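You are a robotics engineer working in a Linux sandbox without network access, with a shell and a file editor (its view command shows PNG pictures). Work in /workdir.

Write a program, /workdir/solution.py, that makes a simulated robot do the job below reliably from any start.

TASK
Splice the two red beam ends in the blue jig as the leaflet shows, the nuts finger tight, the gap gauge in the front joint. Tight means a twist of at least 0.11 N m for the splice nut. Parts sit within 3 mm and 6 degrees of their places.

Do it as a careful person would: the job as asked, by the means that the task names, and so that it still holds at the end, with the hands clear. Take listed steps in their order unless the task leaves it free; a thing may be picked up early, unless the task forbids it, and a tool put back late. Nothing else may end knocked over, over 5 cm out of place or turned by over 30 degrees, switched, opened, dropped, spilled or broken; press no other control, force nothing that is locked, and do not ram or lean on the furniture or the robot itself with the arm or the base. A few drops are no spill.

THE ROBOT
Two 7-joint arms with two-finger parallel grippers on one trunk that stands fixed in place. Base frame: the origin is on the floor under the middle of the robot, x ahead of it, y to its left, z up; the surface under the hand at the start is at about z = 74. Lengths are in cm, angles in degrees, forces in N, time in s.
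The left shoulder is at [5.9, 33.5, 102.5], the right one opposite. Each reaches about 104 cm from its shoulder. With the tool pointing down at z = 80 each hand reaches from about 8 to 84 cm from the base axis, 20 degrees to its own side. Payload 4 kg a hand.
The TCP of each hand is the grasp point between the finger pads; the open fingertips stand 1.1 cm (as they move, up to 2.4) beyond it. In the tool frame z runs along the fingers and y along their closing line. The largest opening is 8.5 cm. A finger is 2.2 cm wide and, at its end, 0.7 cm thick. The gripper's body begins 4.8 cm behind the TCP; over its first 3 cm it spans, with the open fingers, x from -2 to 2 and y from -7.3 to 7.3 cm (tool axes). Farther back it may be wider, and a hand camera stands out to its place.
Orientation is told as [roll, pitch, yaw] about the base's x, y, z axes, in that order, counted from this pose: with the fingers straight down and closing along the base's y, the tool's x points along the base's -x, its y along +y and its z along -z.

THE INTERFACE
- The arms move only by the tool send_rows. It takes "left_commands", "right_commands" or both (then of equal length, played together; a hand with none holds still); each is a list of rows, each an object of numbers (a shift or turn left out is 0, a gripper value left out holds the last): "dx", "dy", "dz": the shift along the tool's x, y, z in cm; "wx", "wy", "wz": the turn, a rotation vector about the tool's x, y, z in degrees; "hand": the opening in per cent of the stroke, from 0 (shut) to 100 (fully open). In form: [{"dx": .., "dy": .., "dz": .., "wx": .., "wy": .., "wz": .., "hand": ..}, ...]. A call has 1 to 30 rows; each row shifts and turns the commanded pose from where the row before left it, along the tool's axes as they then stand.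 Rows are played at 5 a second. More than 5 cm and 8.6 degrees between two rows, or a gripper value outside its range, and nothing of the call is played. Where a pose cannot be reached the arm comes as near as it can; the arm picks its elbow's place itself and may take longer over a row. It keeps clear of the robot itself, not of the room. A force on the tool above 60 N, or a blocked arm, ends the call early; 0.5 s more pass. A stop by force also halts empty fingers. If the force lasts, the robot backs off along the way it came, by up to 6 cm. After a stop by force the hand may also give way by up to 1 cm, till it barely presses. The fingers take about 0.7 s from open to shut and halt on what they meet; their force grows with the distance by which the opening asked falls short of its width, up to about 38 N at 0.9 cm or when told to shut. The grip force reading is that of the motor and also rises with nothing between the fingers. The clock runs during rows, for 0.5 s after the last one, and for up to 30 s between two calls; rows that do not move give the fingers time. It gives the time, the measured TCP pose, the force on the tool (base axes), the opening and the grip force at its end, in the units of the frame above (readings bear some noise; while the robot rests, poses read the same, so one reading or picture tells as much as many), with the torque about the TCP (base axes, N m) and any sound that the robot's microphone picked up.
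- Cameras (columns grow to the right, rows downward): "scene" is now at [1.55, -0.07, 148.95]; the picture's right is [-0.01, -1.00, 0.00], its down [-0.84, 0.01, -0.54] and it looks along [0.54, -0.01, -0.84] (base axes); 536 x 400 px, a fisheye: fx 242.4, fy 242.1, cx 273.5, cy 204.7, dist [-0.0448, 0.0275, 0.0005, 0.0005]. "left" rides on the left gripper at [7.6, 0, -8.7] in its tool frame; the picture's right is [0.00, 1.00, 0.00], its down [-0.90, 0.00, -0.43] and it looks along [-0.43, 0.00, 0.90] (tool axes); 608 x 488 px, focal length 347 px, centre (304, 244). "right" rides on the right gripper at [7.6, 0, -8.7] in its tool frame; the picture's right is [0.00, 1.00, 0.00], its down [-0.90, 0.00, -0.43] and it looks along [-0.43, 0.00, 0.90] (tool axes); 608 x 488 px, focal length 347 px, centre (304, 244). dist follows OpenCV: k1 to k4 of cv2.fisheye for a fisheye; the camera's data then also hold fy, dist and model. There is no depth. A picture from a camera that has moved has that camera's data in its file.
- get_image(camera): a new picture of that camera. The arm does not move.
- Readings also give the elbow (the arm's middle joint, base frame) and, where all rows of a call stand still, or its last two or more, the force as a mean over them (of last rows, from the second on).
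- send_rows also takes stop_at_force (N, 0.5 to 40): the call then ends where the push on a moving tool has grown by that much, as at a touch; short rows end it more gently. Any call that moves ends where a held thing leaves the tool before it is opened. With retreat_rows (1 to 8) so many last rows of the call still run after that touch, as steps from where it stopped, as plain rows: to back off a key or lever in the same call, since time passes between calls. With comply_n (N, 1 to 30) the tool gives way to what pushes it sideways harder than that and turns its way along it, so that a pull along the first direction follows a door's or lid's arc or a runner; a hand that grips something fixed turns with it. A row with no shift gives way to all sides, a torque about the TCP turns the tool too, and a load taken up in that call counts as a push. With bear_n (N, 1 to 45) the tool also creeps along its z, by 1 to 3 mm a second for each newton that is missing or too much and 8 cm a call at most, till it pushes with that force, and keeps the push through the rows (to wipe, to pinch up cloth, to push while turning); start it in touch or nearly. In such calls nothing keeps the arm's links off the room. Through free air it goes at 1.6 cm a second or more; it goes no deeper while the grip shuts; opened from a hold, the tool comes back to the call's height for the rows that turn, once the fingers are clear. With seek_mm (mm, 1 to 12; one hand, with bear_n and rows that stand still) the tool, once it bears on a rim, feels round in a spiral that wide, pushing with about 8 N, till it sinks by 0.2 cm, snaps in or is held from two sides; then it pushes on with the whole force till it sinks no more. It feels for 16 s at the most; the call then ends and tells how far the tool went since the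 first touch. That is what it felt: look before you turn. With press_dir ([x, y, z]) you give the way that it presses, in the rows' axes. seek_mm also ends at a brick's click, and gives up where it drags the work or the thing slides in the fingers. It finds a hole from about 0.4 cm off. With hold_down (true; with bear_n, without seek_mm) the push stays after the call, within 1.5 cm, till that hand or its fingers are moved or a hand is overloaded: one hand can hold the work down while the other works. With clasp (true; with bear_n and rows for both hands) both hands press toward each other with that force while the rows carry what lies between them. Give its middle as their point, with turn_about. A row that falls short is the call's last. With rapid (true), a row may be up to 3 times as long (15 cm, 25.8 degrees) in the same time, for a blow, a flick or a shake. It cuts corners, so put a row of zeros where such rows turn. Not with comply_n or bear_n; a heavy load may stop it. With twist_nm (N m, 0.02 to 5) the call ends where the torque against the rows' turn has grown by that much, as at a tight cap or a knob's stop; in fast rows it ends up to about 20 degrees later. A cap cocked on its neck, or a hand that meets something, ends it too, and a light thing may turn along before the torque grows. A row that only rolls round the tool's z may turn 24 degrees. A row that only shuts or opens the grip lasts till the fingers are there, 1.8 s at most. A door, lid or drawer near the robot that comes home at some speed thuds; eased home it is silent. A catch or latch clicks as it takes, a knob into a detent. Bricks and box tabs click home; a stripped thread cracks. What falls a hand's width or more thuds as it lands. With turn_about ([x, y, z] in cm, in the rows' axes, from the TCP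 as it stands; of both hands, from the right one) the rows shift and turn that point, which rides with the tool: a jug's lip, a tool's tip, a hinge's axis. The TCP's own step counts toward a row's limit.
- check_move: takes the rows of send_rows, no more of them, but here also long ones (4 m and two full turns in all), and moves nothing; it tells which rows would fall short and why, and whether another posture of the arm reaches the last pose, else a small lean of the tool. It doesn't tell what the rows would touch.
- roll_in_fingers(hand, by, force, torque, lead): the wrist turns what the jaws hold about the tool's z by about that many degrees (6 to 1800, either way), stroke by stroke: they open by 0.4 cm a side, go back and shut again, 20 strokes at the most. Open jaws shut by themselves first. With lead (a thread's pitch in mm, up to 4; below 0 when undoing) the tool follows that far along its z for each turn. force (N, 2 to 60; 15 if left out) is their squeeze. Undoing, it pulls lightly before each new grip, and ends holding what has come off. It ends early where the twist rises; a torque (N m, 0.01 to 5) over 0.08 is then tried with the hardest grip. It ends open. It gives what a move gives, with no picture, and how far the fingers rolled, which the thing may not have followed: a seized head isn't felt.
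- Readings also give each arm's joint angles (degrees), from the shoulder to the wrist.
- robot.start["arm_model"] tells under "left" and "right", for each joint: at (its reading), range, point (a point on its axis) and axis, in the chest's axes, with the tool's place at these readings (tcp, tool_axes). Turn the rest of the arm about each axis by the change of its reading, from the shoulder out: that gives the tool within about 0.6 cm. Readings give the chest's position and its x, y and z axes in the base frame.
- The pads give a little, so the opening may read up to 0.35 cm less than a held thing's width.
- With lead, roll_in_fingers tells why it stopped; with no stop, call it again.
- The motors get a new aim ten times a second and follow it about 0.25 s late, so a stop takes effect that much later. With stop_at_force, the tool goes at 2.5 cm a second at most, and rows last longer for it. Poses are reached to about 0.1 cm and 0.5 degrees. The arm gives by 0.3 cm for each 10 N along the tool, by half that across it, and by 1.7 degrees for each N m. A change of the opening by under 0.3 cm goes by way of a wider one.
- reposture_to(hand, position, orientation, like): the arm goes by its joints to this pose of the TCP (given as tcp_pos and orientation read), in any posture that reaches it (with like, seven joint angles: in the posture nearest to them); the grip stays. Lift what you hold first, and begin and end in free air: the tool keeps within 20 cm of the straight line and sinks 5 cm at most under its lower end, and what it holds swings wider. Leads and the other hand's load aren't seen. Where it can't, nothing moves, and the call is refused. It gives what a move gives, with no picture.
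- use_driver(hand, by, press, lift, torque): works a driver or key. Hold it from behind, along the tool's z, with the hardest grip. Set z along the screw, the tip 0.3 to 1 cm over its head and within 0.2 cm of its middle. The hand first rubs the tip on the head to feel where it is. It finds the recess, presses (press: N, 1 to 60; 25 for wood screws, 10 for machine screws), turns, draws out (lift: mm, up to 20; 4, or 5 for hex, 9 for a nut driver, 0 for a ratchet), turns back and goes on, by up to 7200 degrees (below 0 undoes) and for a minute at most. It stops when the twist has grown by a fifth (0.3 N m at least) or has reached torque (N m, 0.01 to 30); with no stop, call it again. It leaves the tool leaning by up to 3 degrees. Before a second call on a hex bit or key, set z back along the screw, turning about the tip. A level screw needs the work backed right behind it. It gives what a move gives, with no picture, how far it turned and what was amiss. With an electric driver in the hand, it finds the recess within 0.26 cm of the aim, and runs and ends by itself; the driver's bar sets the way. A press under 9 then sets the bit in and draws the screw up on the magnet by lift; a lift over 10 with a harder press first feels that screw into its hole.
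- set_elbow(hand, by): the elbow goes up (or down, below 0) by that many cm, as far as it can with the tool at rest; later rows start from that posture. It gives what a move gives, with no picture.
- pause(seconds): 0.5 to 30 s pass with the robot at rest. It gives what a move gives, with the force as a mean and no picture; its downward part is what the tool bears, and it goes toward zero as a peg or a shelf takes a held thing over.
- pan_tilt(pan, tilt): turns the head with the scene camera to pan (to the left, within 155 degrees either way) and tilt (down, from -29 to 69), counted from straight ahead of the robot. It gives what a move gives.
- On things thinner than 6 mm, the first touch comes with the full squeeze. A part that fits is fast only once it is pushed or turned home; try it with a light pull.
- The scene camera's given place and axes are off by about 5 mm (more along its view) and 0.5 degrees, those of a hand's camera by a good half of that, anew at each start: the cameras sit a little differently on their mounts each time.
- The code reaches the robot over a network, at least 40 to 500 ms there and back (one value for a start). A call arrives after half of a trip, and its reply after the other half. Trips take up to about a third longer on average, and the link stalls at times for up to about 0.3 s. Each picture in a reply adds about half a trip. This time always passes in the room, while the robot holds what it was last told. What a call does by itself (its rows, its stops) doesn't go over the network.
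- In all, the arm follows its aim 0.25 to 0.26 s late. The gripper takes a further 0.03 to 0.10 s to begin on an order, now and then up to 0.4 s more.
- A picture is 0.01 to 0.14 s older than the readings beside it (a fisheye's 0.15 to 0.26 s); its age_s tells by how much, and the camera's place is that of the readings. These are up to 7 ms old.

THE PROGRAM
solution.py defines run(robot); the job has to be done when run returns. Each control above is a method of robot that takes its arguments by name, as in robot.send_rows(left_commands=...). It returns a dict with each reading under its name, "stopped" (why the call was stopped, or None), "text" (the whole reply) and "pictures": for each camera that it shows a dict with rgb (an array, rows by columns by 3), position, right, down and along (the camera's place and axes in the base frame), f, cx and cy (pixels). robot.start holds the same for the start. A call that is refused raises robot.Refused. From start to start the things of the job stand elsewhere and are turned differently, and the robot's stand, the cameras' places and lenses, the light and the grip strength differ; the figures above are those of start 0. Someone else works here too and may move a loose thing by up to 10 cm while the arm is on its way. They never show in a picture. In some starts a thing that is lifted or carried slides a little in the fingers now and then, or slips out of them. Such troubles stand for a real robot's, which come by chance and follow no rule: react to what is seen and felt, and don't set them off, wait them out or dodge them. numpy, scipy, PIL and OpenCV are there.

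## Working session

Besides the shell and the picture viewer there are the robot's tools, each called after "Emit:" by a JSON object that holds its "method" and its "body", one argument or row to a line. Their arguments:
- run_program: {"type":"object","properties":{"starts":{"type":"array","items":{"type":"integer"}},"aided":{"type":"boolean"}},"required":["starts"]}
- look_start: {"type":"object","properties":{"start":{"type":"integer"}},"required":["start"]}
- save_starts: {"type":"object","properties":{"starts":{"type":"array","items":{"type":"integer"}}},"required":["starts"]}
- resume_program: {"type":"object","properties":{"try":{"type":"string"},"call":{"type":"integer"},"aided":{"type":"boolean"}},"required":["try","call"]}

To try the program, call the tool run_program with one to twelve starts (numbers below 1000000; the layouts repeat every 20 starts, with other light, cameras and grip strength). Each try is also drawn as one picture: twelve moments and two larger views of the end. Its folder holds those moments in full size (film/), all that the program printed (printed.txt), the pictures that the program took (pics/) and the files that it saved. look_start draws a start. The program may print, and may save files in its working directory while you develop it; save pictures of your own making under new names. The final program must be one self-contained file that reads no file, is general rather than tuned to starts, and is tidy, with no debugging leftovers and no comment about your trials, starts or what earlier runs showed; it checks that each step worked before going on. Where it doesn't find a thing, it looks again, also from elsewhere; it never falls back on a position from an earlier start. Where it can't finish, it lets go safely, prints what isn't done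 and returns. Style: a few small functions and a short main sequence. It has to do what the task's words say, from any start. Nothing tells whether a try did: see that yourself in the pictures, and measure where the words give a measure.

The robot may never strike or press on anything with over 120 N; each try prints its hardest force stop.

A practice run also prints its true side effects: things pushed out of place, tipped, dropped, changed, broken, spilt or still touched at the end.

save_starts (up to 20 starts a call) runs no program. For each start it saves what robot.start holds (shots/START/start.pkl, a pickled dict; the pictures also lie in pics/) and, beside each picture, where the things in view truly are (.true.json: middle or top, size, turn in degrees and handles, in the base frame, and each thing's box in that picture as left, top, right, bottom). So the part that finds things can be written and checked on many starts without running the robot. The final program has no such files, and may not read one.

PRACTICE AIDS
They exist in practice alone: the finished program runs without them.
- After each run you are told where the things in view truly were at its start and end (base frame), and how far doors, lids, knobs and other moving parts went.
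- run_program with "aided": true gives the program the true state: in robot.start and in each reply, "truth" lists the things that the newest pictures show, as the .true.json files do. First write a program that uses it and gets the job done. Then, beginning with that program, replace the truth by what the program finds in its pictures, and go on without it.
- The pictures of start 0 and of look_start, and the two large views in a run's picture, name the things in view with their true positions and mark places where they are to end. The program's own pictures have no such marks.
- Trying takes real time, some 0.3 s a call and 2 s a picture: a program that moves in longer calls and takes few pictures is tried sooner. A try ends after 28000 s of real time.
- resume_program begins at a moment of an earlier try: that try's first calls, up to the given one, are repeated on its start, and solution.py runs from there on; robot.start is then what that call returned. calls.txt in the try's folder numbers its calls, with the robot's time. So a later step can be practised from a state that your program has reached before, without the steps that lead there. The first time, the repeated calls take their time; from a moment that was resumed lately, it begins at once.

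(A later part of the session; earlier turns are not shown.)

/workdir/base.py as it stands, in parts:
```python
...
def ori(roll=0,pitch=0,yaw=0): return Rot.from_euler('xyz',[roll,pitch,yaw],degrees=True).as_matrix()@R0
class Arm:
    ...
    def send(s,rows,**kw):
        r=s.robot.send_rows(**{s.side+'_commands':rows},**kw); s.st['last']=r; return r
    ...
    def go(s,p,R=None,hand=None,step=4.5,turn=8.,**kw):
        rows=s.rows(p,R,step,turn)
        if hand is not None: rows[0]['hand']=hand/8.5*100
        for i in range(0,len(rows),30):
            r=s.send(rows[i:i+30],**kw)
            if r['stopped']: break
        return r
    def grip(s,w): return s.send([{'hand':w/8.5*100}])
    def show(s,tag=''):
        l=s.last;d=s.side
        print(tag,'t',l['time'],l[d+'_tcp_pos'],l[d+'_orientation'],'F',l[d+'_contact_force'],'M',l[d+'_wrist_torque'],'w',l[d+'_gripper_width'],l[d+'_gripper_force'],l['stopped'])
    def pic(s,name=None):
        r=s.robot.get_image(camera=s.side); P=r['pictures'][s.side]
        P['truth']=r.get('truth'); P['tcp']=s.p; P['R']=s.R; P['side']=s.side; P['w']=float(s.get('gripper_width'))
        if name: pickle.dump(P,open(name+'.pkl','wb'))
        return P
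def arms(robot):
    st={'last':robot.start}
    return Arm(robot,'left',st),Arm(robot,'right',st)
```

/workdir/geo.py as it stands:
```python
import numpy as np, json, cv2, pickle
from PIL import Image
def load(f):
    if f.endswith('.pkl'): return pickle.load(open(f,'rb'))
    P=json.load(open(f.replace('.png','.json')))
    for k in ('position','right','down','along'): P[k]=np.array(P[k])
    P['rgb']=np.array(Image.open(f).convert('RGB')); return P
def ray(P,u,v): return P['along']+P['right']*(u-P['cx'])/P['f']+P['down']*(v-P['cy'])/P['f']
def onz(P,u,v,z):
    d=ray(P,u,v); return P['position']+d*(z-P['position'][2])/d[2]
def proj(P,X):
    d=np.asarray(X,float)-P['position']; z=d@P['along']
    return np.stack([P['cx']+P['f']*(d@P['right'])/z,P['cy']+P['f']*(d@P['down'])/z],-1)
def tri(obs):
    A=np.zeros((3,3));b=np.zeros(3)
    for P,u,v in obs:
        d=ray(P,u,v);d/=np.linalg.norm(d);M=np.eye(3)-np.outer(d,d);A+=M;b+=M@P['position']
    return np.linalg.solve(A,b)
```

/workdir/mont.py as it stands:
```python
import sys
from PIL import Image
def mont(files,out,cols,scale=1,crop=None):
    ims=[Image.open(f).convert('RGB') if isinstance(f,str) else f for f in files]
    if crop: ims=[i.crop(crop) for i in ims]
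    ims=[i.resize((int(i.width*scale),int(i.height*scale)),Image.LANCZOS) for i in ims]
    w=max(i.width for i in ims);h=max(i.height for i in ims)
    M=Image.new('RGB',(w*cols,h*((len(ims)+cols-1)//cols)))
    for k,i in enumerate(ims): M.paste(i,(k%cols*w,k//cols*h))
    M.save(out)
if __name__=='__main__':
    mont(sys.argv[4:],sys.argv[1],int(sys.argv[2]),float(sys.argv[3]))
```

```bash
cd /workdir; cat >> base.py <<'E'
CAM=np.array([7.6,0,-8.7]); ALONG=np.array([-0.4305,0,0.9026])
def look(A,X,R,d,name=None):
    p=np.array(X,float)-R@(CAM+ALONG*d)
    A.go(p,R); A.send([{}]); A.show(name or ''); return A.pic(name)
E
cat > e1.py <<'E'
def run(robot):
    L,R=arms(robot)
    look(L,[83.1,9.4,78.9],ori(0,-35,0),17,'final')
    look(L,[69,21.5,77],ori(0,20,0),22,'beamtop')
    L.go([65,20,95],ori(0,0,60))
    look(L,[69,21.5,77],ori(0,-30,67),24,'beamend')
    L.go([55,20,95],ori(0,0,0))
    look(L,[69,21.5,77],ori(0,-30,-23),24,'beamside')
    look(L,[48.5,27,76],ori(0,20,0),22,'rack')
    look(L,[48.5,27,76],ori(0,-30,0),24,'rack2')
    L.go([50,20,98],ori(0,0,60))
    look(L,[48.5,27,76],ori(0,-30,70),28,'rack3')
    L.go([50,35,100],ori(0,0,0))
    look(R,[88.7,-16.3,86.3],ori(0,-35,0),16,'s8')
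    look(R,[84.5,-12,79],ori(0,-35,0),17,'above')
    R.go([60,-10,95],ori(0,0,0))
    look(R,[60,-1,77],ori(0,20,0),20,'jig')
    look(R,[60,-1,77],ori(0,-25,0),22,'jig2')
    look(R,[43.9,-11.6,75.4],ori(0,20,0),17,'g1')
    look(R,[43.9,-11.6,75.4],ori(0,-45,25),17,'g2')
    R.go([43,-11,90],ori(0,0,0))
    look(R,[43.9,-11.6,75.4],ori(0,-45,-65),17,'g3')
    R.go([43,-11,92],ori(0,0,0))
    look(R,[55,-28,75],ori(0,20,0),20,'board')
    look(R,[50,-24,75],ori(0,-35,0),18,'board2')
    look(R,[56,-12,75],ori(0,-30,0),17,'nut')
E
cat base.py e1.py > solution.py
```

```text
(no output)
```

Emit:
{"method": "run_program", "body": {
  "starts": [0],
  "aided": true
}}

```text
start 0: the program ran to its end; ended at 76 s after 58 calls; force stops 0; side effects: none; picture: runs/004_start0/film.png
truly, at the start (base frame, cm): splice bolt middle [56.4, -4.1, 76.9], turned 151.0 degrees; splice washer middle [55.8, -22.2, 74.9], turned -76.0 degrees; splice bolt middle [41.8, -22.8, 75.9], turned 109.0 degrees; splice washer middle [48.7, -26.0, 75.7], turned -90.0 degrees; splice bolt middle [74.1, -26.6, 75.9], turned 39.0 degrees; splice washer middle [55.2, -29.8, 74.9], turned -60.0 degrees; splice bolt middle [56.9, -9.9, 76.9], turned 75.0 degrees; splice washer middle [48.7, -36.0, 75.7], turned -90.0 degrees; cover plate middle [44.0, 27.0, 76.3], turned -90.0 degrees; beam end middle [71.0, 39.1, 76.7], turned -65.0 degrees; cover plate middle [53.0, 27.0, 76.3], turned -90.0 degrees; beam end middle [68.8, 21.5, 76.7], turned -113.0 degrees; gap gauge middle [43.9, -11.6, 75.4], turned -155.0 degrees; splice nut middle [54.7, -16.4, 75.0], turned 159.0 degrees; splice nut middle [60.1, -30.0, 75.3], turned -98.0 degrees; splice nut middle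 [59.7, -35.5, 75.3], turned -68.0 degrees
truly, at the end (base frame, cm): splice bolt middle [56.4, -4.1, 76.9], turned 151.0 degrees; splice washer middle [55.8, -22.2, 74.9], turned -76.0 degrees; splice bolt middle [56.9, -9.9, 76.9], turned 75.0 degrees; cover plate middle [44.0, 27.0, 76.3], turned -90.0 degrees; beam end middle [71.0, 39.1, 76.7], turned -65.0 degrees; cover plate middle [53.0, 27.0, 76.3], turned -90.0 degrees; beam end middle [68.8, 21.5, 76.7], turned -113.0 degrees; gap gauge middle [43.9, -11.6, 75.4], turned -155.0 degrees; splice nut middle [54.7, -16.4, 75.0], turned 159.0 degrees; splice nut middle [60.1, -30.0, 75.3], turned -98.0 degrees; leaflet middle [90.7, -1.2, 87.3], turned -87.0 degrees
final t 4.6 [79.62, 9.42, 84.75] [0.0, -35.0, 0.2] F [0.8, 0.1, -0.7] M [0.01, -0.01, -0.02] w 8.5 0.0 None
beamtop t 7.6 [72.9, 18.72, 87.18] [0.1, 6.5, 0.1] F [0.1, 0.1, 0.0] M [0.04, 0.04, 0.03] w 8.5 0.1 None
beamend t 13.7 [65.48, 13.01, 87.04] [0.1, -29.7, 66.9] F [-0.1, 0.6, -0.1] M [0.0, -0.03, 0.03] w 8.5 0.0 None
beamside t 18.8 [60.81, 25.05, 86.85] [0.0, -29.9, -22.9] F [0.3, 0.2, 0.3] M [-0.02, 0.0, -0.02] w 8.5 0.1 None
rack t 21.6 [50.56, 26.93, 87.14] [0.1, 20.0, 0.1] F [0.5, 0.1, -1.0] M [0.0, 0.03, -0.06] w 8.5 0.0 None
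rack2 t 25.6 [40.18, 26.91, 86.01] [0.4, -27.2, -0.2] F [-0.4, 0.1, -0.1] M [-0.01, 0.01, 0.0] w 8.5 0.1 None
rack3 t 30.7 [44.61, 15.39, 88.17] [-0.3, -30.0, 70.0] F [-0.5, -0.1, 0.2] M [0.0, -0.01, 0.01] w 8.5 0.1 None
s8 t 38.9 [85.84, -16.18, 91.53] [-0.1, -35.2, -0.1] F [0.6, -0.3, -1.1] M [0.01, -0.01, -0.01] w 8.52 0.1 None
above t 40.9 [81.03, -12.18, 84.38] [0.0, -35.0, 0.3] F [1.0, -0.6, 0.1] M [0.01, -0.01, -0.01] w 8.52 0.1 None
jig t 45.4 [61.97, -2.32, 87.39] [0.1, 17.3, 0.2] F [0.2, 0.1, -0.1] M [0.02, 0.01, 0.03] w 8.52 0.1 None
jig2 t 48.8 [53.71, -0.95, 86.27] [-0.5, -25.0, 0.0] F [0.2, 0.1, -0.2] M [-0.01, 0.01, 0.01] w 8.52 0.1 None
g1 t 51.5 [46.42, -11.58, 81.5] [0.4, 19.9, -0.1] F [0.3, 0.0, -0.2] M [0.03, 0.02, 0.0] w 8.52 0.0 None
g2 t 56.0 [41.11, -13.26, 80.54] [2.8, -33.0, 19.3] F [-0.1, 0.3, -0.4] M [0.01, 0.02, -0.02] w 8.52 0.0 None
g3 t 62.6 [42.03, -7.57, 80.22] [0.0, -45.2, -65.0] F [0.5, 0.3, -0.4] M [0.02, 0.01, 0.0] w 8.52 0.0 None
board t 69.4 [57.17, -28.0, 84.12] [0.1, 20.3, -0.3] F [-0.4, 0.2, 0.6] M [0.01, -0.02, 0.02] w 8.52 0.2 None
board2 t 73.5 [45.56, -24.16, 81.07] [-0.4, -35.0, 0.3] F [-0.2, -0.4, 0.3] M [-0.01, 0.0, -0.02] w 8.52 0.0 None
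nut t 75.9 [52.78, -11.93, 80.9] [0.1, -30.2, 0.0] F [0.6, -0.3, 0.4] M [-0.01, 0.0, -0.01] w 8.52 0.2 None
```

```bash
cd /workdir; cat > v.py <<'E'
import sys,glob
from mont import *; from geo import *
run=sorted(glob.glob(f'runs/{int(sys.argv[1]):03d}_*'))[0]
cols=int(sys.argv[2]); sc=float(sys.argv[3])
def get(n):
    crop=None
    if ':' in n: n,c=n.split(':'); crop=tuple(map(int,c.split(',')))
    f=f'{run}/{n}.pkl' if not n[0].isdigit() else glob.glob(f'{run}/pics/{int(n):03d}_*.png')[0]
    im=Image.fromarray(load(f)['rgb'])
    return im.crop(crop) if crop else im
ims=[get(n) for n in sys.argv[4:] if n!='rot']
if 'rot' in sys.argv: ims=[i.rotate(180) for i in ims]
mont(ims,'tmp/a.png',cols,sc)
E
python3 v.py 4 3 1 final s8 above g1 g2 g3 beamtop beamend beamside rot; cp tmp/a.png tmp/b.png;  python3 v.py 4 3 1 rack rack2 rack3 jig jig2 nut board board2 rot
```

```text
(no output)
```

View /workdir/tmp/b.png

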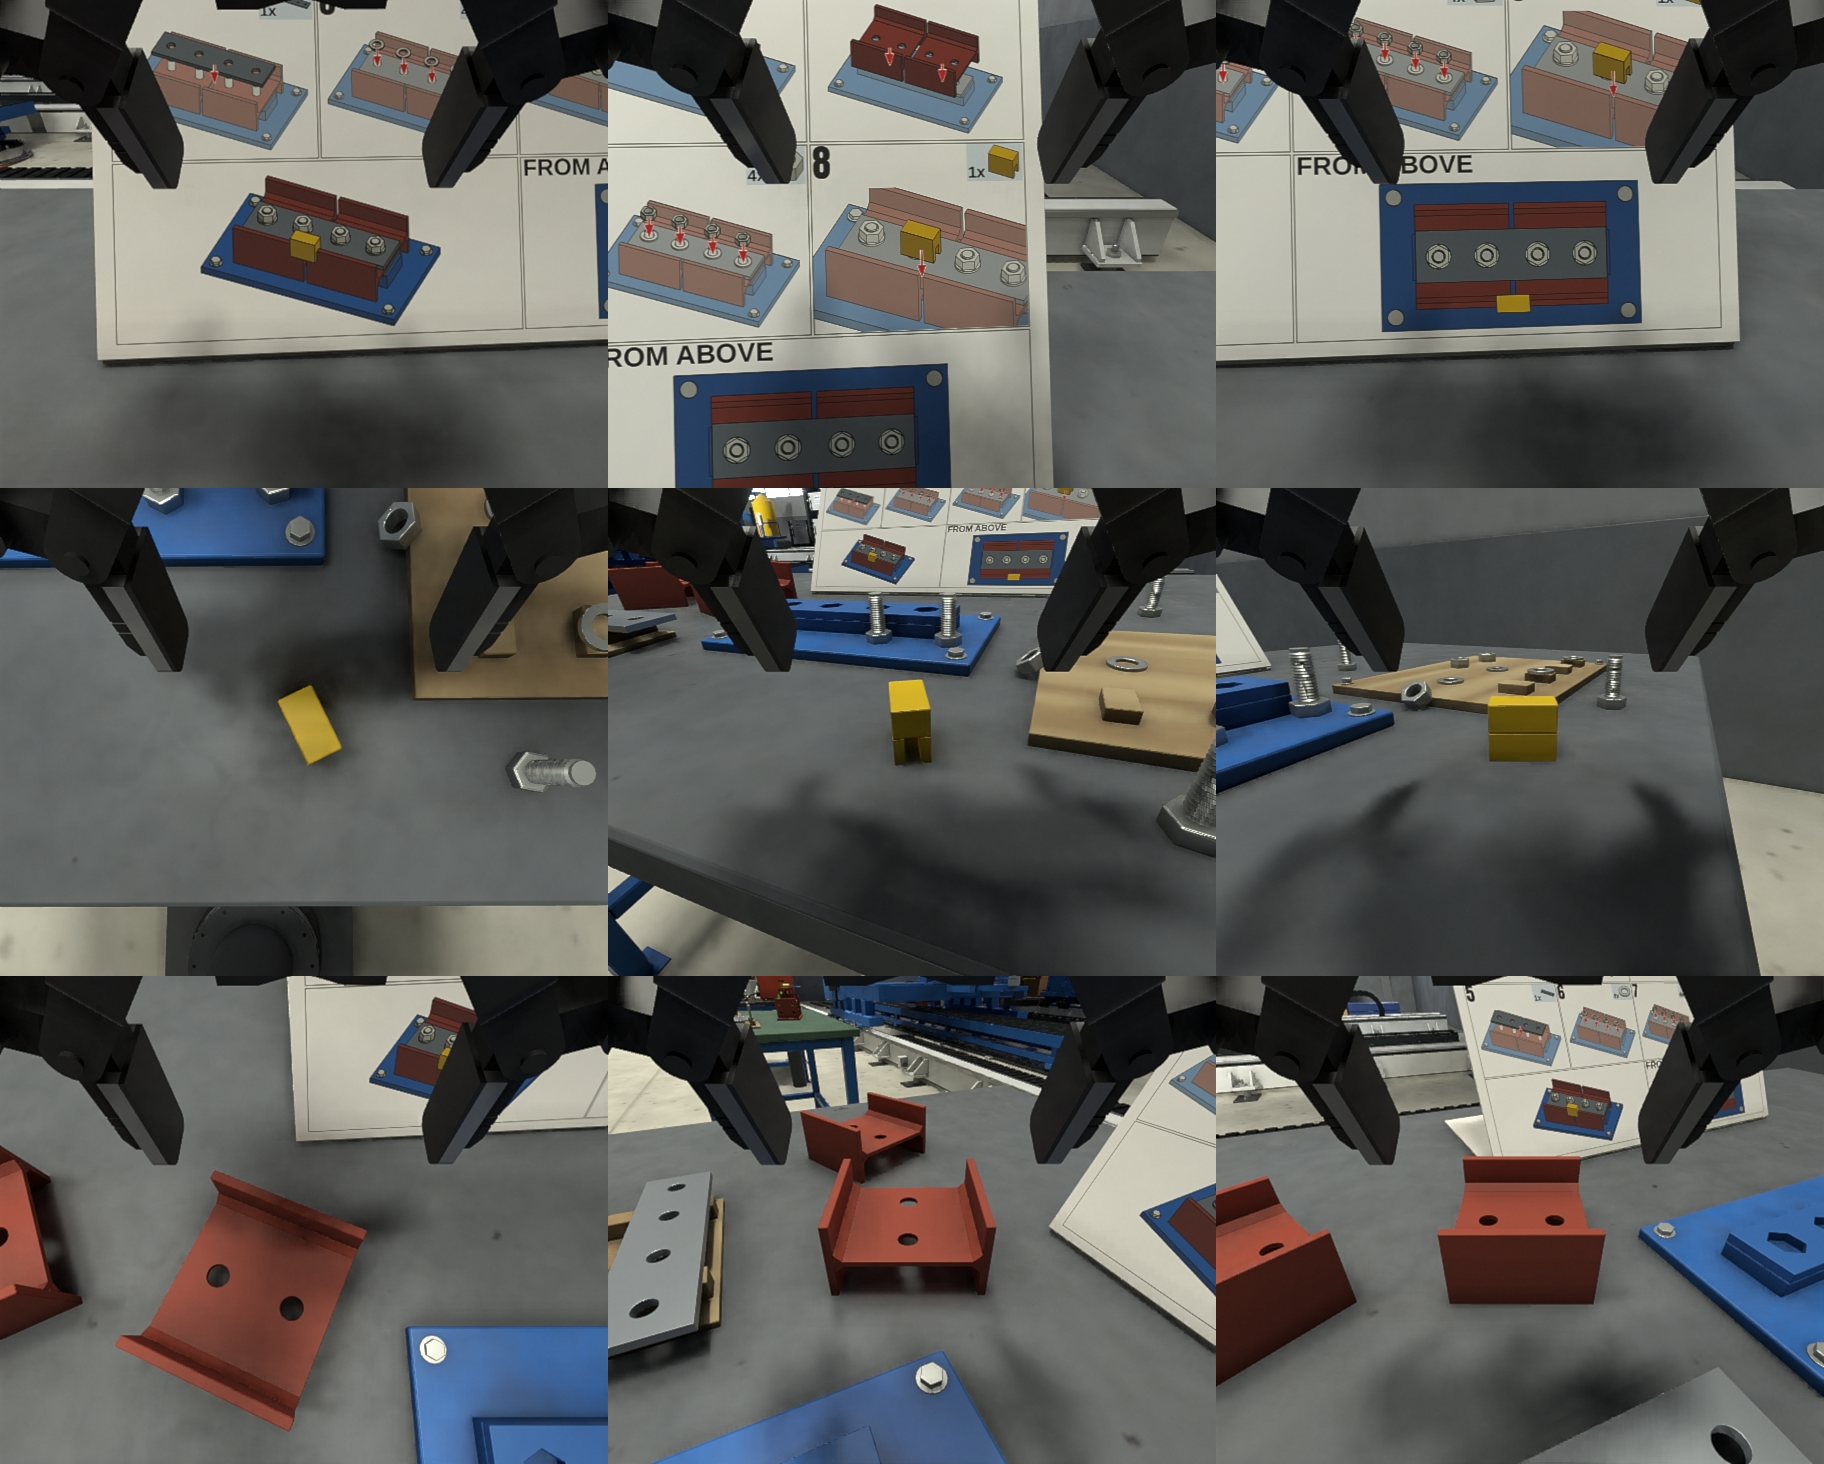

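View /workdir/tmp/a.png

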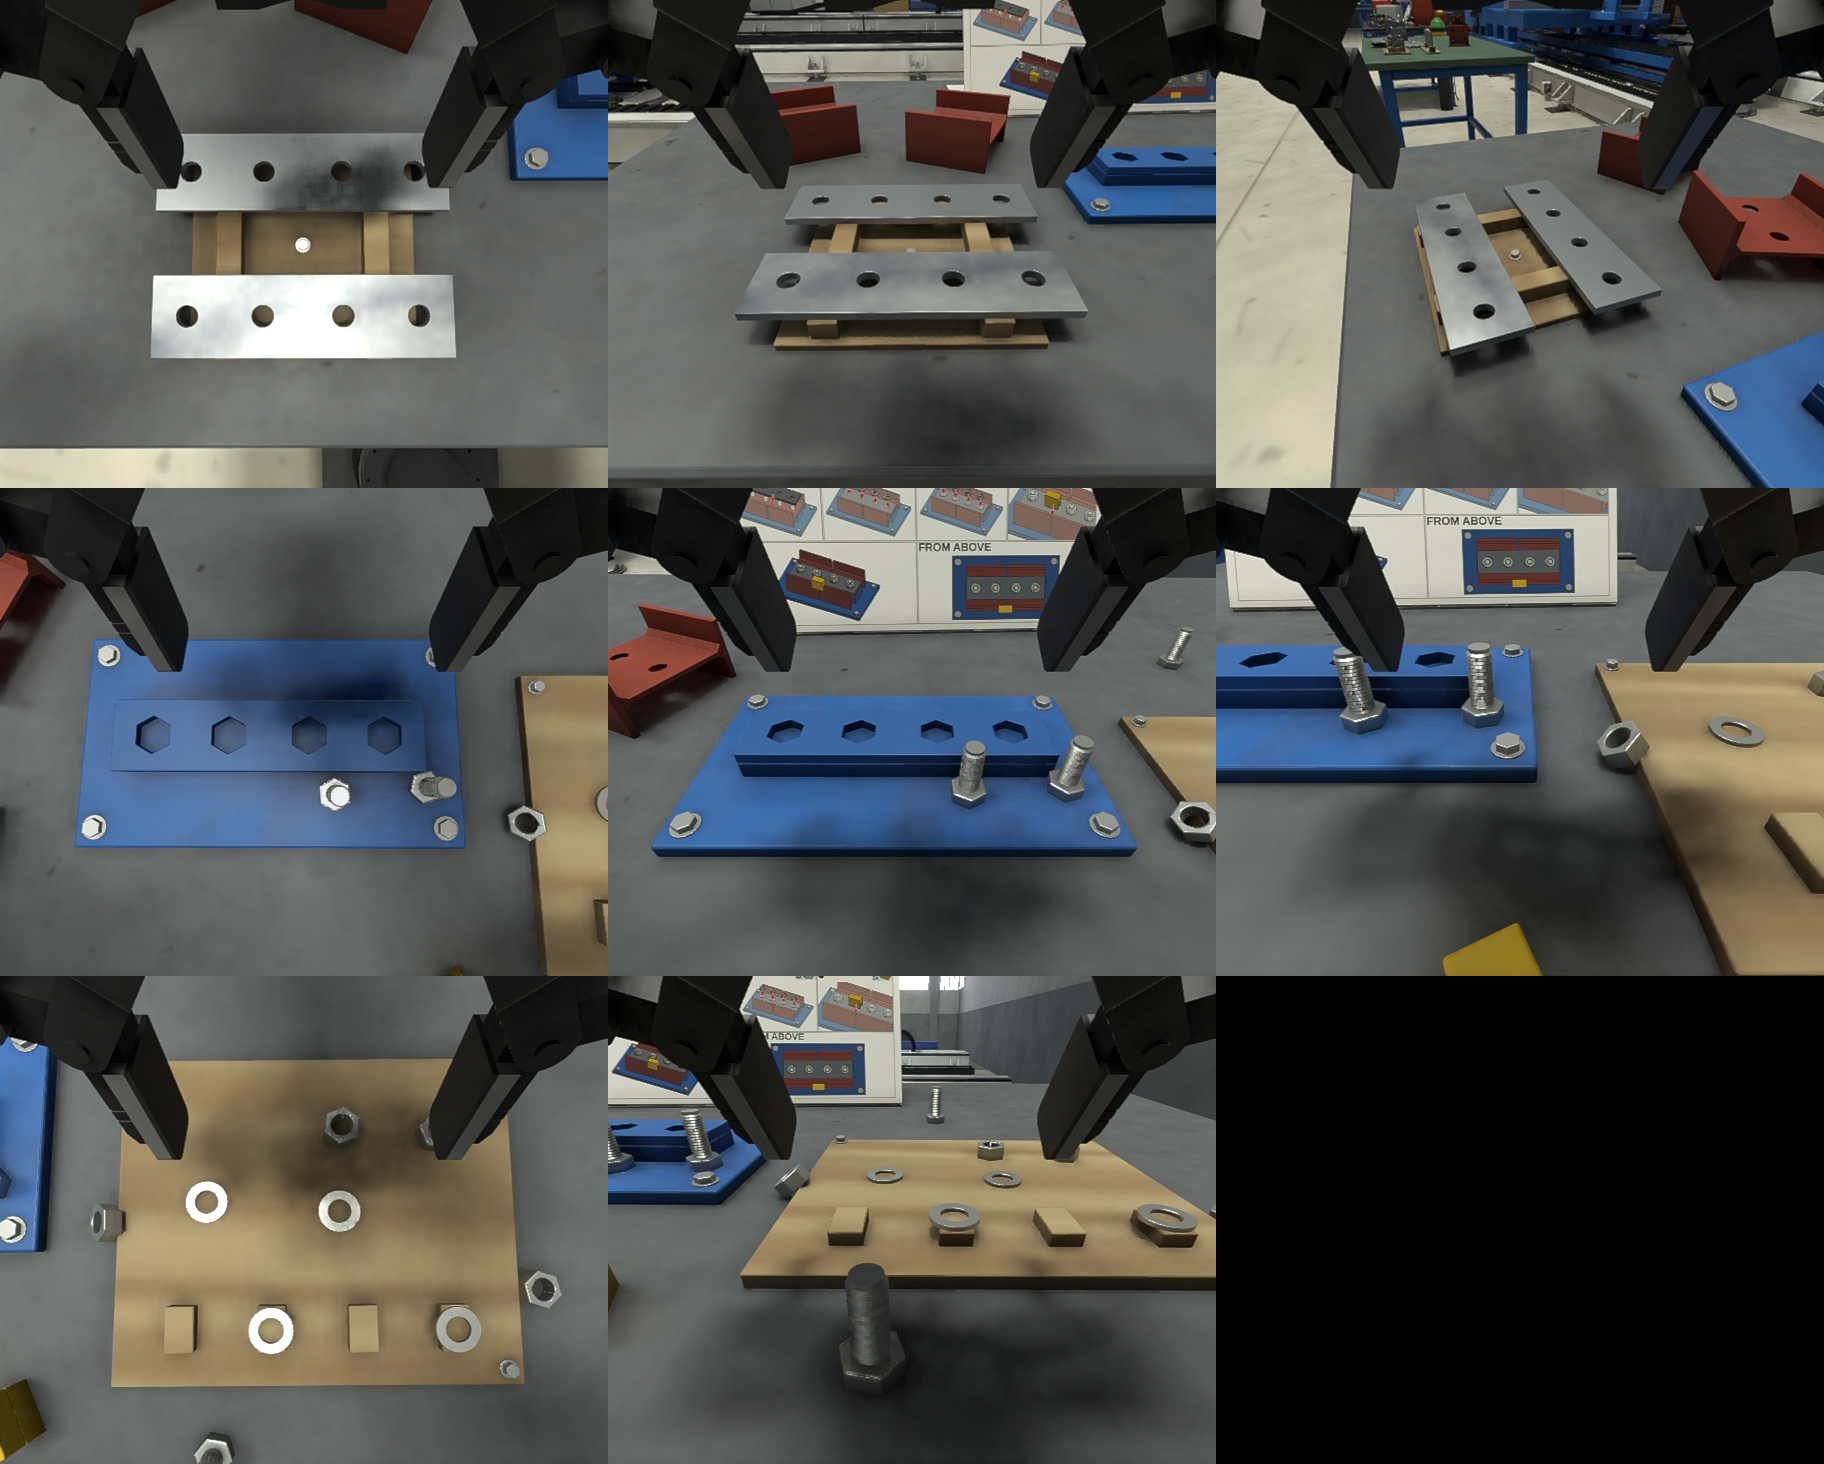

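```bash
cd /workdir; cat >> geo.py <<'E'
def ortho(P,c,z,half=(6,6),res=40,yaw=0,grid=True):
    """top view: up = +x, left = +y"""
    hx,hy=half
    a=np.arange(-hx*res,hx*res)/res; b=np.arange(-hy*res,hy*res)/res
    A,B=np.meshgrid(-a,-b,indexing='ij'); t=np.radians(yaw)
    X=np.stack([c[0]+A*np.cos(t)-B*np.sin(t),c[1]+A*np.sin(t)+B*np.cos(t),np.full_like(A,z)],-1)
    uv=proj(P,X).astype(np.float32)
    im=cv2.remap(P['rgb'],uv[...,0]-.5,uv[...,1]-.5,cv2.INTER_CUBIC)
    if grid:
        for i in range(-int(hx),int(hx)+1):
            for j in range(-int(hy),int(hy)+1):
                cv2.circle(im,(int((hy+j)*res),int((hx+i)*res)),2 if i==0 or j==0 else 1,(0,255,0),-1)
    return Image.fromarray(im)
def plane(P,o,e1,e2,half,res=40,grid=True):
    a=np.arange(-half[0]*res,half[0]*res)/res; b=np.arange(-half[1]*res,half[1]*res)/res
    A,B=np.meshgrid(a,-b)
    X=np.array(o)+A[...,None]*np.array(e1)+B[...,None]*np.array(e2)
    uv=proj(P,X).astype(np.float32)
    im=cv2.remap(P['rgb'],uv[...,0]-.5,uv[...,1]-.5,cv2.INTER_CUBIC)
    if grid:
        for i in range(-int(half[1]),int(half[1])+1):
            for j in range(-int(half[0]),int(half[0])+1):
                cv2.circle(im,(int((half[0]+j)*res),int((half[1]+i)*res)),2 if i==0 or j==0 else 1,(0,255,0),-1)
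    return Image.fromarray(im)
E
python3 -c "
from geo import *; from mont import *
g=lambda n:load(f'runs/004_start0/{n}.pkl')
d=lambda a:[np.cos(np.radians(a)),np.sin(np.radians(a)),0]
br=lambda im:Image.fromarray((255*(np.array(im)/255)**.6).astype('uint8'))
mont([br(ortho(g('jig'),(60.5,-2),77,(8,13),36)),ortho(g('beamtop'),(68.8,21.5),76.95,(8,13),36,-23),
br(plane(g('beamend'),np.array([68.8,21.5,76.75])-4.5*np.array(d(67)),d(-23),[0,0,1],(6.5,4),72)),
br(plane(g('g2'),np.array([43.9,-11.6,75.4])-1.6*np.array(d(25)),d(-65),[0,0,1],(3.25,2),144)),
ortho(g('rack'),(48.5,27),76.6,(8,13),36),ortho(g('board'),(54.7,-28.5),74.8,(10,15),29)
],'tmp/a.png',2)
for n in ['jig','jig2','board','rack','g1']: print(n,[(t['name'],t['centre'],t['size'],t['foot_top_z']) for t in g(n)['truth'] if not t['name'].startswith(('splice','cover','beam','gap'))], [t['centre'] for t in g(n)['truth'] if 'nut' in t['name']])
"
```

```text
jig [('leaflet', [90.7, -1.2, 87.3], [42.0, 19.3, 26.5], [74.0, 100.5])] [[54.7, -16.4, 75.0]]
jig2 [('leaflet', [90.7, -1.2, 87.3], [42.0, 19.3, 26.5], [74.0, 100.5])] [[54.7, -16.4, 75.0]]
board [('leaflet', [90.7, -1.2, 87.3], [42.0, 19.3, 26.5], [74.0, 100.5])] [[54.7, -16.4, 75.0], [60.1, -30.0, 75.3], [59.7, -35.5, 75.3], [50.7, -41.3, 74.5]]
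rack [] [[54.7, -16.4, 75.0], [60.1, -30.0, 75.3], [59.7, -35.5, 75.3]]
g1 [('leaflet', [90.7, -1.2, 87.3], [42.0, 19.3, 26.5], [74.0, 100.5])] [[54.7, -16.4, 75.0]]
```

View /workdir/tmp/a.png

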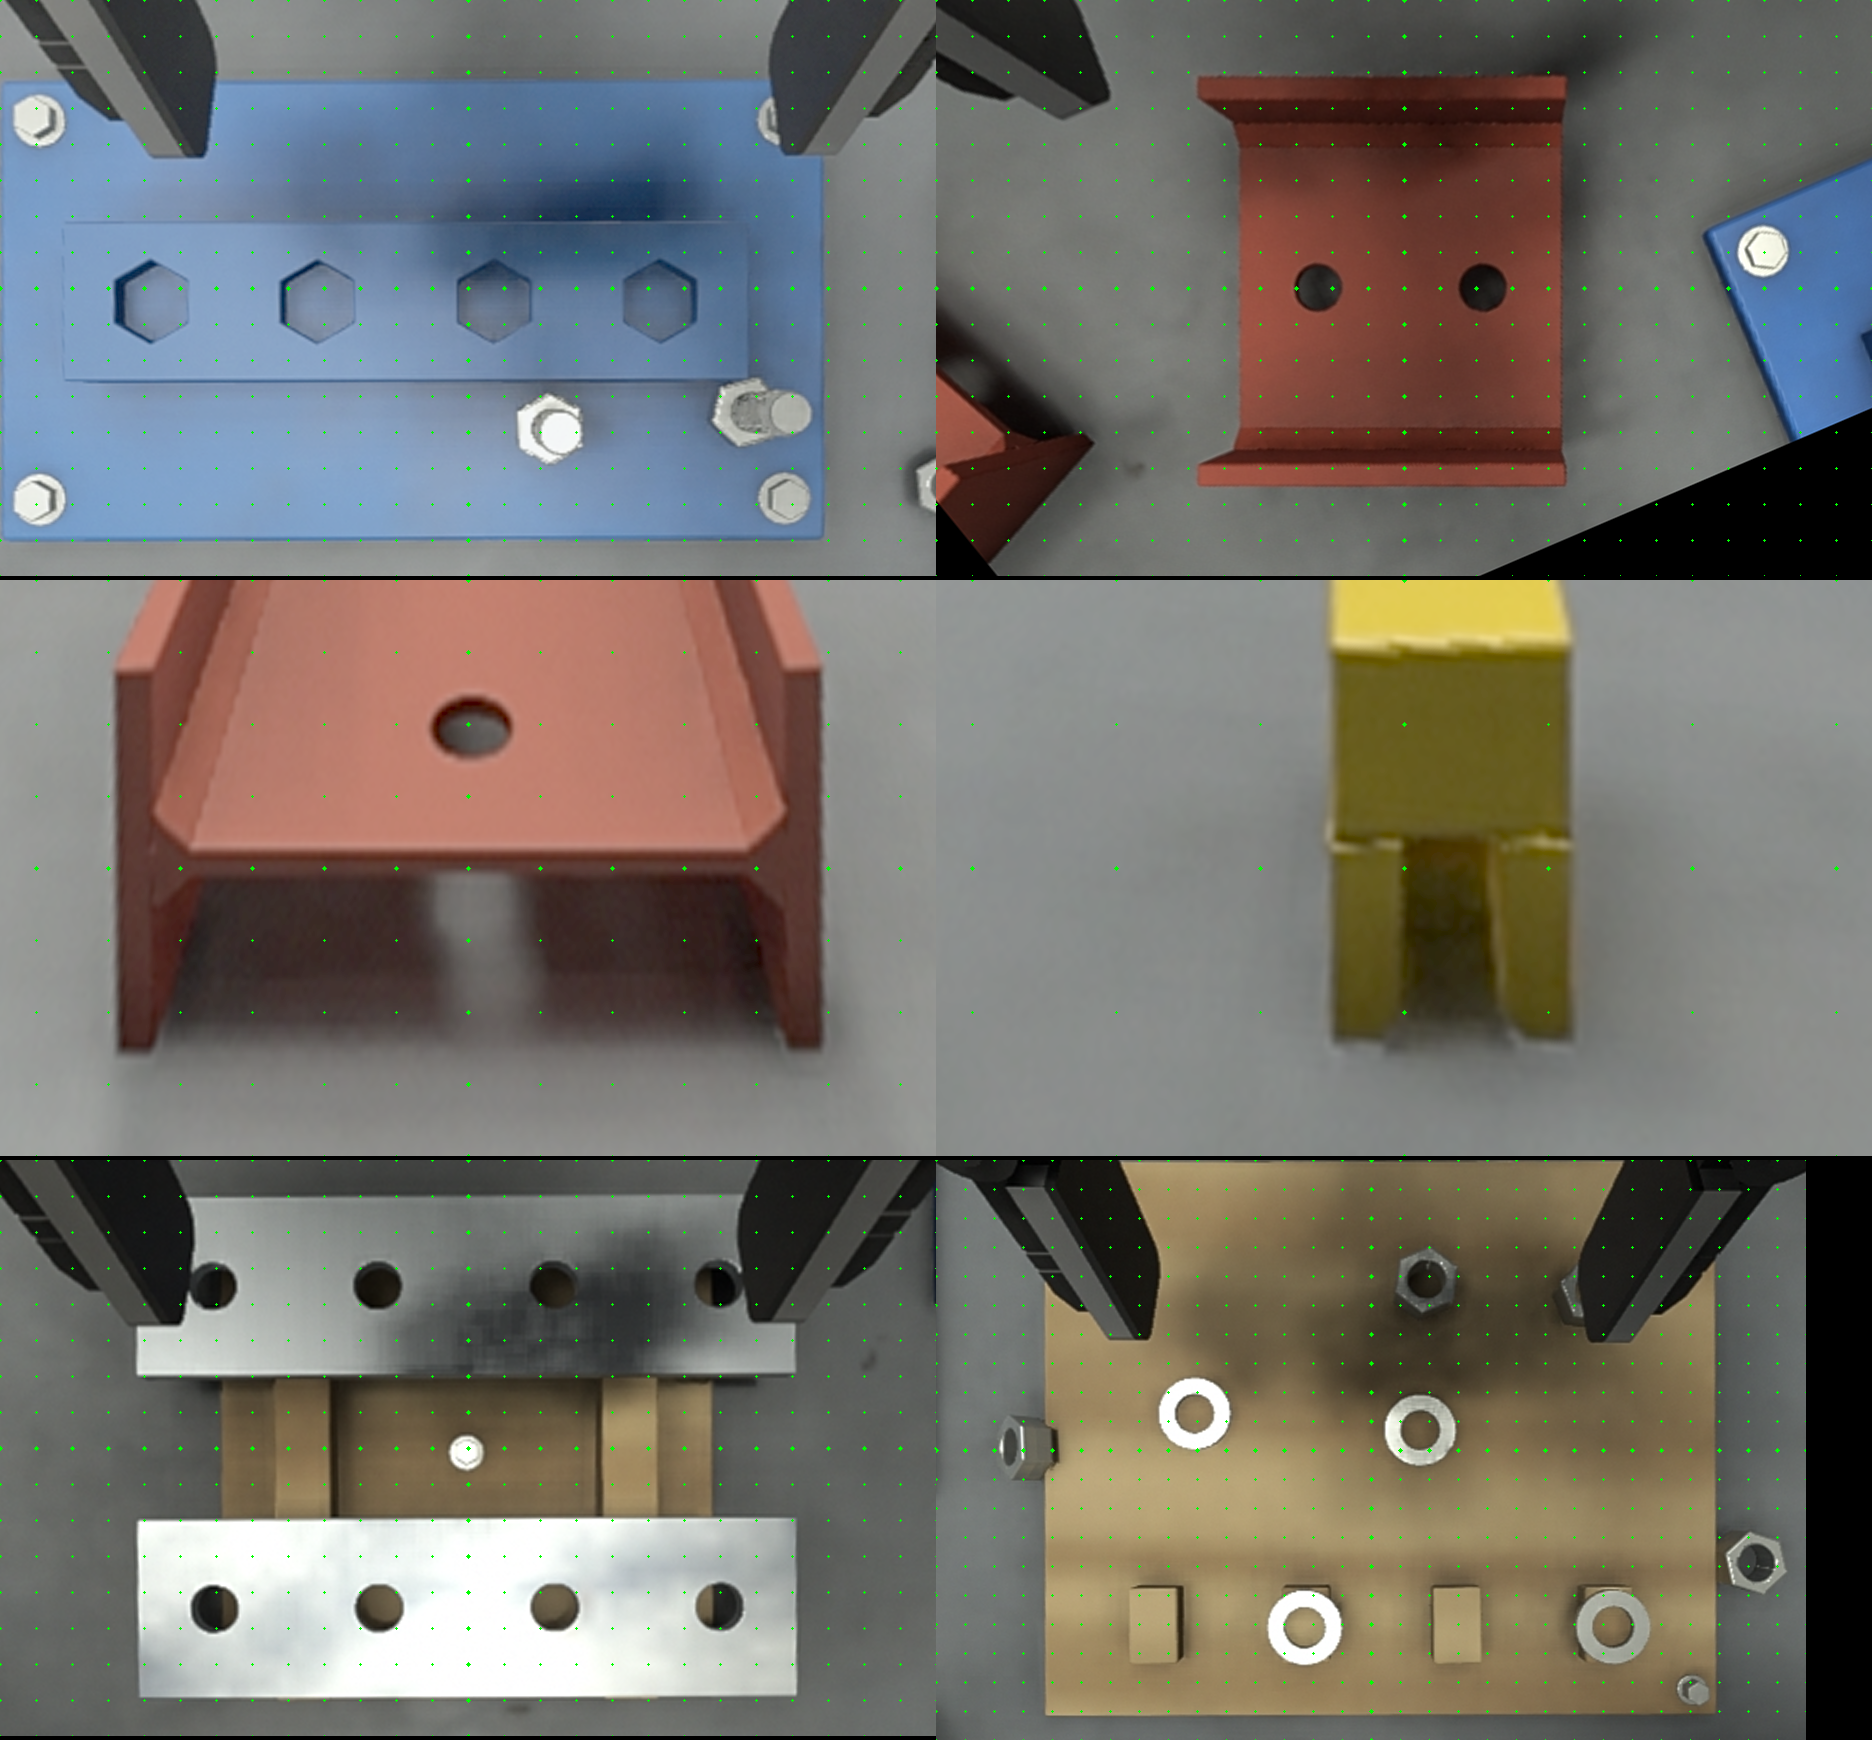

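```bash
cd /workdir; cat > e1.py <<'E'
def run(robot):
    L,R=arms(robot); t0=time.time()
    r=robot.reposture_to(hand='left',position=[45,40,100],orientation=[0,0,90],like=[0,30,0,80,0,70,90]); L.st['last']=r; print(r['left_joint angles'])
    r=robot.reposture_to(hand='right',position=[50,-30,100],orientation=[0,0,90],like=[0,30,0,80,0,70,90]); L.st['last']=r; print(r['right_joint angles'])
    print(robot.check_move(right_commands=[{'dy':70}]))
    print(robot.check_move(right_commands=[{'dy':5}])['text'])
    for p,yaw in (([45,0,85],90),([45,0,80],90),([45,0,80],180)):
        p=np.array(p,float);Q=ori(0,0,yaw)
        R.go(p,Q); R.show('go'); print(R.get('joint angles'))
        R.send([{}]); R.show('zero')
        for k in range(3):
            R.go(p,Q); R.show('fix')
    for k in range(6):
        R.send([{'dx':.03 if k<4 else -.03}]); R.show('dx')
    print('real',time.time()-t0)
    for w in (8.5,5,3.2,2.4,1.2,0):
        R.go([45,0,77.2],ori(0,0,180)); R.grip(w)
        r=R.send([{'dz':.1}]*25,stop_at_force=4); R.show('touch%s'%w)
        R.send([{}]*3); R.show('  rest')
    print(r['text'])
    for k in range(3):
        R.send([{'dz':.1},{},{}]); R.show('  push')
    for k in range(6):
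        R.send([{'dz':-.1},{},{}]); R.show('  back')
    R.go([45,0,90],ori(0,0,180),hand=8.5)
    print('real',time.time()-t0)
    k=0
    for yaw in (180,270,315,225,135,70,90):
        for d in (22,30):
            look(R,[60,0,76],ori(0,5,yaw),d,'cal%d'%k); k+=1
        print(R.get('joint angles'))
    print('real',time.time()-t0)
E
cat base.py e1.py > solution.py
```

```text
(no output)
```

Emit:
{"method": "run_program", "body": {
  "starts": [0]
}}

```text
start 0: the program ran to its end; ended at 121 s after 101 calls; force stops 0; side effects: none; picture: runs/005_start0/film.png
truly, at the start (base frame, cm): splice bolt middle [56.4, -4.1, 76.9], turned 151.0 degrees; splice washer middle [55.8, -22.2, 74.9], turned -76.0 degrees; splice bolt middle [41.8, -22.8, 75.9], turned 109.0 degrees; splice washer middle [48.7, -26.0, 75.7], turned -90.0 degrees; splice bolt middle [74.1, -26.6, 75.9], turned 39.0 degrees; splice washer middle [55.2, -29.8, 74.9], turned -60.0 degrees; splice bolt middle [56.9, -9.9, 76.9], turned 75.0 degrees; splice washer middle [48.7, -36.0, 75.7], turned -90.0 degrees; cover plate middle [44.0, 27.0, 76.3], turned -90.0 degrees; beam end middle [71.0, 39.1, 76.7], turned -65.0 degrees; cover plate middle [53.0, 27.0, 76.3], turned -90.0 degrees; beam end middle [68.8, 21.5, 76.7], turned -113.0 degrees; gap gauge middle [43.9, -11.6, 75.4], turned -155.0 degrees; splice nut middle [54.7, -16.4, 75.0], turned 159.0 degrees; splice nut middle [60.1, -30.0, 75.3], turned -98.0 degrees; splice nut middle [59.7, -35.5, 75.3], turned -68.0 degrees
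truly, at the end (base frame, cm): splice bolt middle [56.4, -4.1, 76.9], turned 151.0 degrees; splice bolt middle [56.9, -9.9, 76.9], turned 75.0 degrees; cover plate middle [44.0, 27.0, 76.3], turned -90.0 degrees; beam end middle [71.0, 39.1, 76.7], turned -65.0 degrees; cover plate middle [53.0, 27.0, 76.3], turned -90.0 degrees; beam end middle [68.8, 21.5, 76.7], turned -113.0 degrees; gap gauge middle [43.9, -11.6, 75.4], turned -155.0 degrees; splice nut middle [54.7, -16.4, 75.0], turned 159.0 degrees; leaflet middle [90.7, -1.2, 87.3], turned -87.0 degrees
one
  back t 79.0 [45.03, 0.01, 76.4] [0.2, -0.2, -180.0] F [-0.8, 0.1, 2.5] M [0.01, 0.03, -0.01] w 0.02 28.6 None
  back t 80.2 [45.03, 0.01, 76.4] [0.2, -0.2, -180.0] F [0.3, -1.2, 1.0] M [0.0, 0.02, -0.01] w 0.02 28.4 None
  back t 81.3 [45.01, -0.03, 76.53] [0.2, -0.2, -179.9] F [-0.5, -0.2, -0.2] M [-0.02, 0.01, -0.01] w 0.02 28.2 None
  back t 82.5 [44.94, -0.04, 76.61] [0.2, -0.2, -180.0] F [0.1, 0.2, 0.1] M [0.02, 0.01, 0.01] w 0.02 28.5 None
  back t 83.7 [45.02, -0.03, 76.73] [0.2, -0.2, -180.0] F [0.1, 0.2, -0.1] M [-0.05, -0.01, -0.01] w 0.02 27.8 None
real 51.60322403907776
cal0 t 87.1 [60.82, -0.05, 87.33] [-0.3, 4.7, -179.9] F [0.2, 0.0, -0.4] M [0.0, 0.0, 0.01] w 8.53 0.2 None
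cal1 t 88.9 [63.57, -0.0, 94.67] [0.3, 5.1, 179.8] F [0.2, -0.5, -1.0] M [0.02, -0.02, 0.0] w 8.53 0.1 None
[-131.   -64.1 -102.6   43.4  -62.4   95.5   -6.1]
cal2 t 92.8 [60.16, 0.88, 87.36] [0.2, 5.1, -89.9] F [0.4, 0.3, 0.5] M [0.01, 0.0, 0.0] w 8.53 0.1 None
cal3 t 94.6 [60.0, 3.58, 94.7] [-0.4, 5.1, -90.0] F [0.4, 0.8, -0.4] M [-0.02, 0.01, -0.01] w 8.53 0.0 None
[-131.5  -60.4 -114.4   44.2  -57.9   95.6   80.7]
cal4 t 97.2 [59.38, 0.71, 87.48] [-0.1, 5.1, -44.9] F [0.6, 0.3, 1.1] M [-0.02, -0.03, -0.01] w 8.53 0.1 None
cal5 t 99.1 [57.32, 2.64, 94.69] [0.3, 4.7, -44.9] F [0.1, -0.7, 0.4] M [0.0, 0.03, 0.03] w 8.53 0.0 None
[-130.4  -57.6 -119.7   48.3  -51.2   95.1  125.7]
cal6 t 102.9 [60.66, 0.58, 87.29] [0.1, 4.9, -135.0] F [0.6, 0.0, 0.4] M [-0.01, -0.03, 0.01] w 8.53 0.1 None
cal7 t 104.7 [62.48, 2.63, 94.74] [0.1, 4.9, -135.0] F [-0.2, -0.5, -0.5] M [0.01, 0.02, 0.0] w 8.53 0.0 None
[-131.2  -62.8 -107.2   42.9  -62.2   95.    36.9]
cal8 t 108.5 [60.76, -0.63, 87.26] [0.0, 4.6, 134.8] F [0.0, 0.4, 0.0] M [-0.01, 0.05, 0.03] w 8.53 0.0 None
cal9 t 111.9 [62.49, -2.65, 94.81] [-0.2, 4.9, 134.9] F [0.4, -0.4, -0.3] M [-0.01, 0.04, -0.03] w 8.53 0.1 None
[-129.9  -65.5  -95.9   46.2  -64.6   99.2  -47.2]
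cal10 t 115.3 [59.79, -0.9, 87.27] [-0.4, 5.0, 70.2] F [0.2, 0.1, 0.0] M [0.0, 0.0, -0.04] w 8.53 0.0 None
cal11 t 117.2 [58.74, -3.42, 94.58] [0.1, 5.2, 70.3] F [0.2, 0.2, -0.2] M [-0.02, -0.04, -0.02] w 8.53 0.1 None
[-128.1  -67.   -91.    48.9  -66.7  106.  -109.4]
cal12 t 119.4 [59.86, -0.89, 87.42] [0.2, 4.8, 89.6] F [0.1, -0.1, 0.6] M [-0.01, 0.0, -0.01] w 8.53 0.0 None
cal13 t 121.3 [60.05, -3.63, 94.79] [0.0, 5.2, 90.0] F [-0.6, 0.1, 0.5] M [-0.01, 0.0, -0.01] w 8.53 0.1 None
[-128.8  -66.6  -92.2   47.6  -65.5  104.   -90.4]
real 82.54550218582153
```

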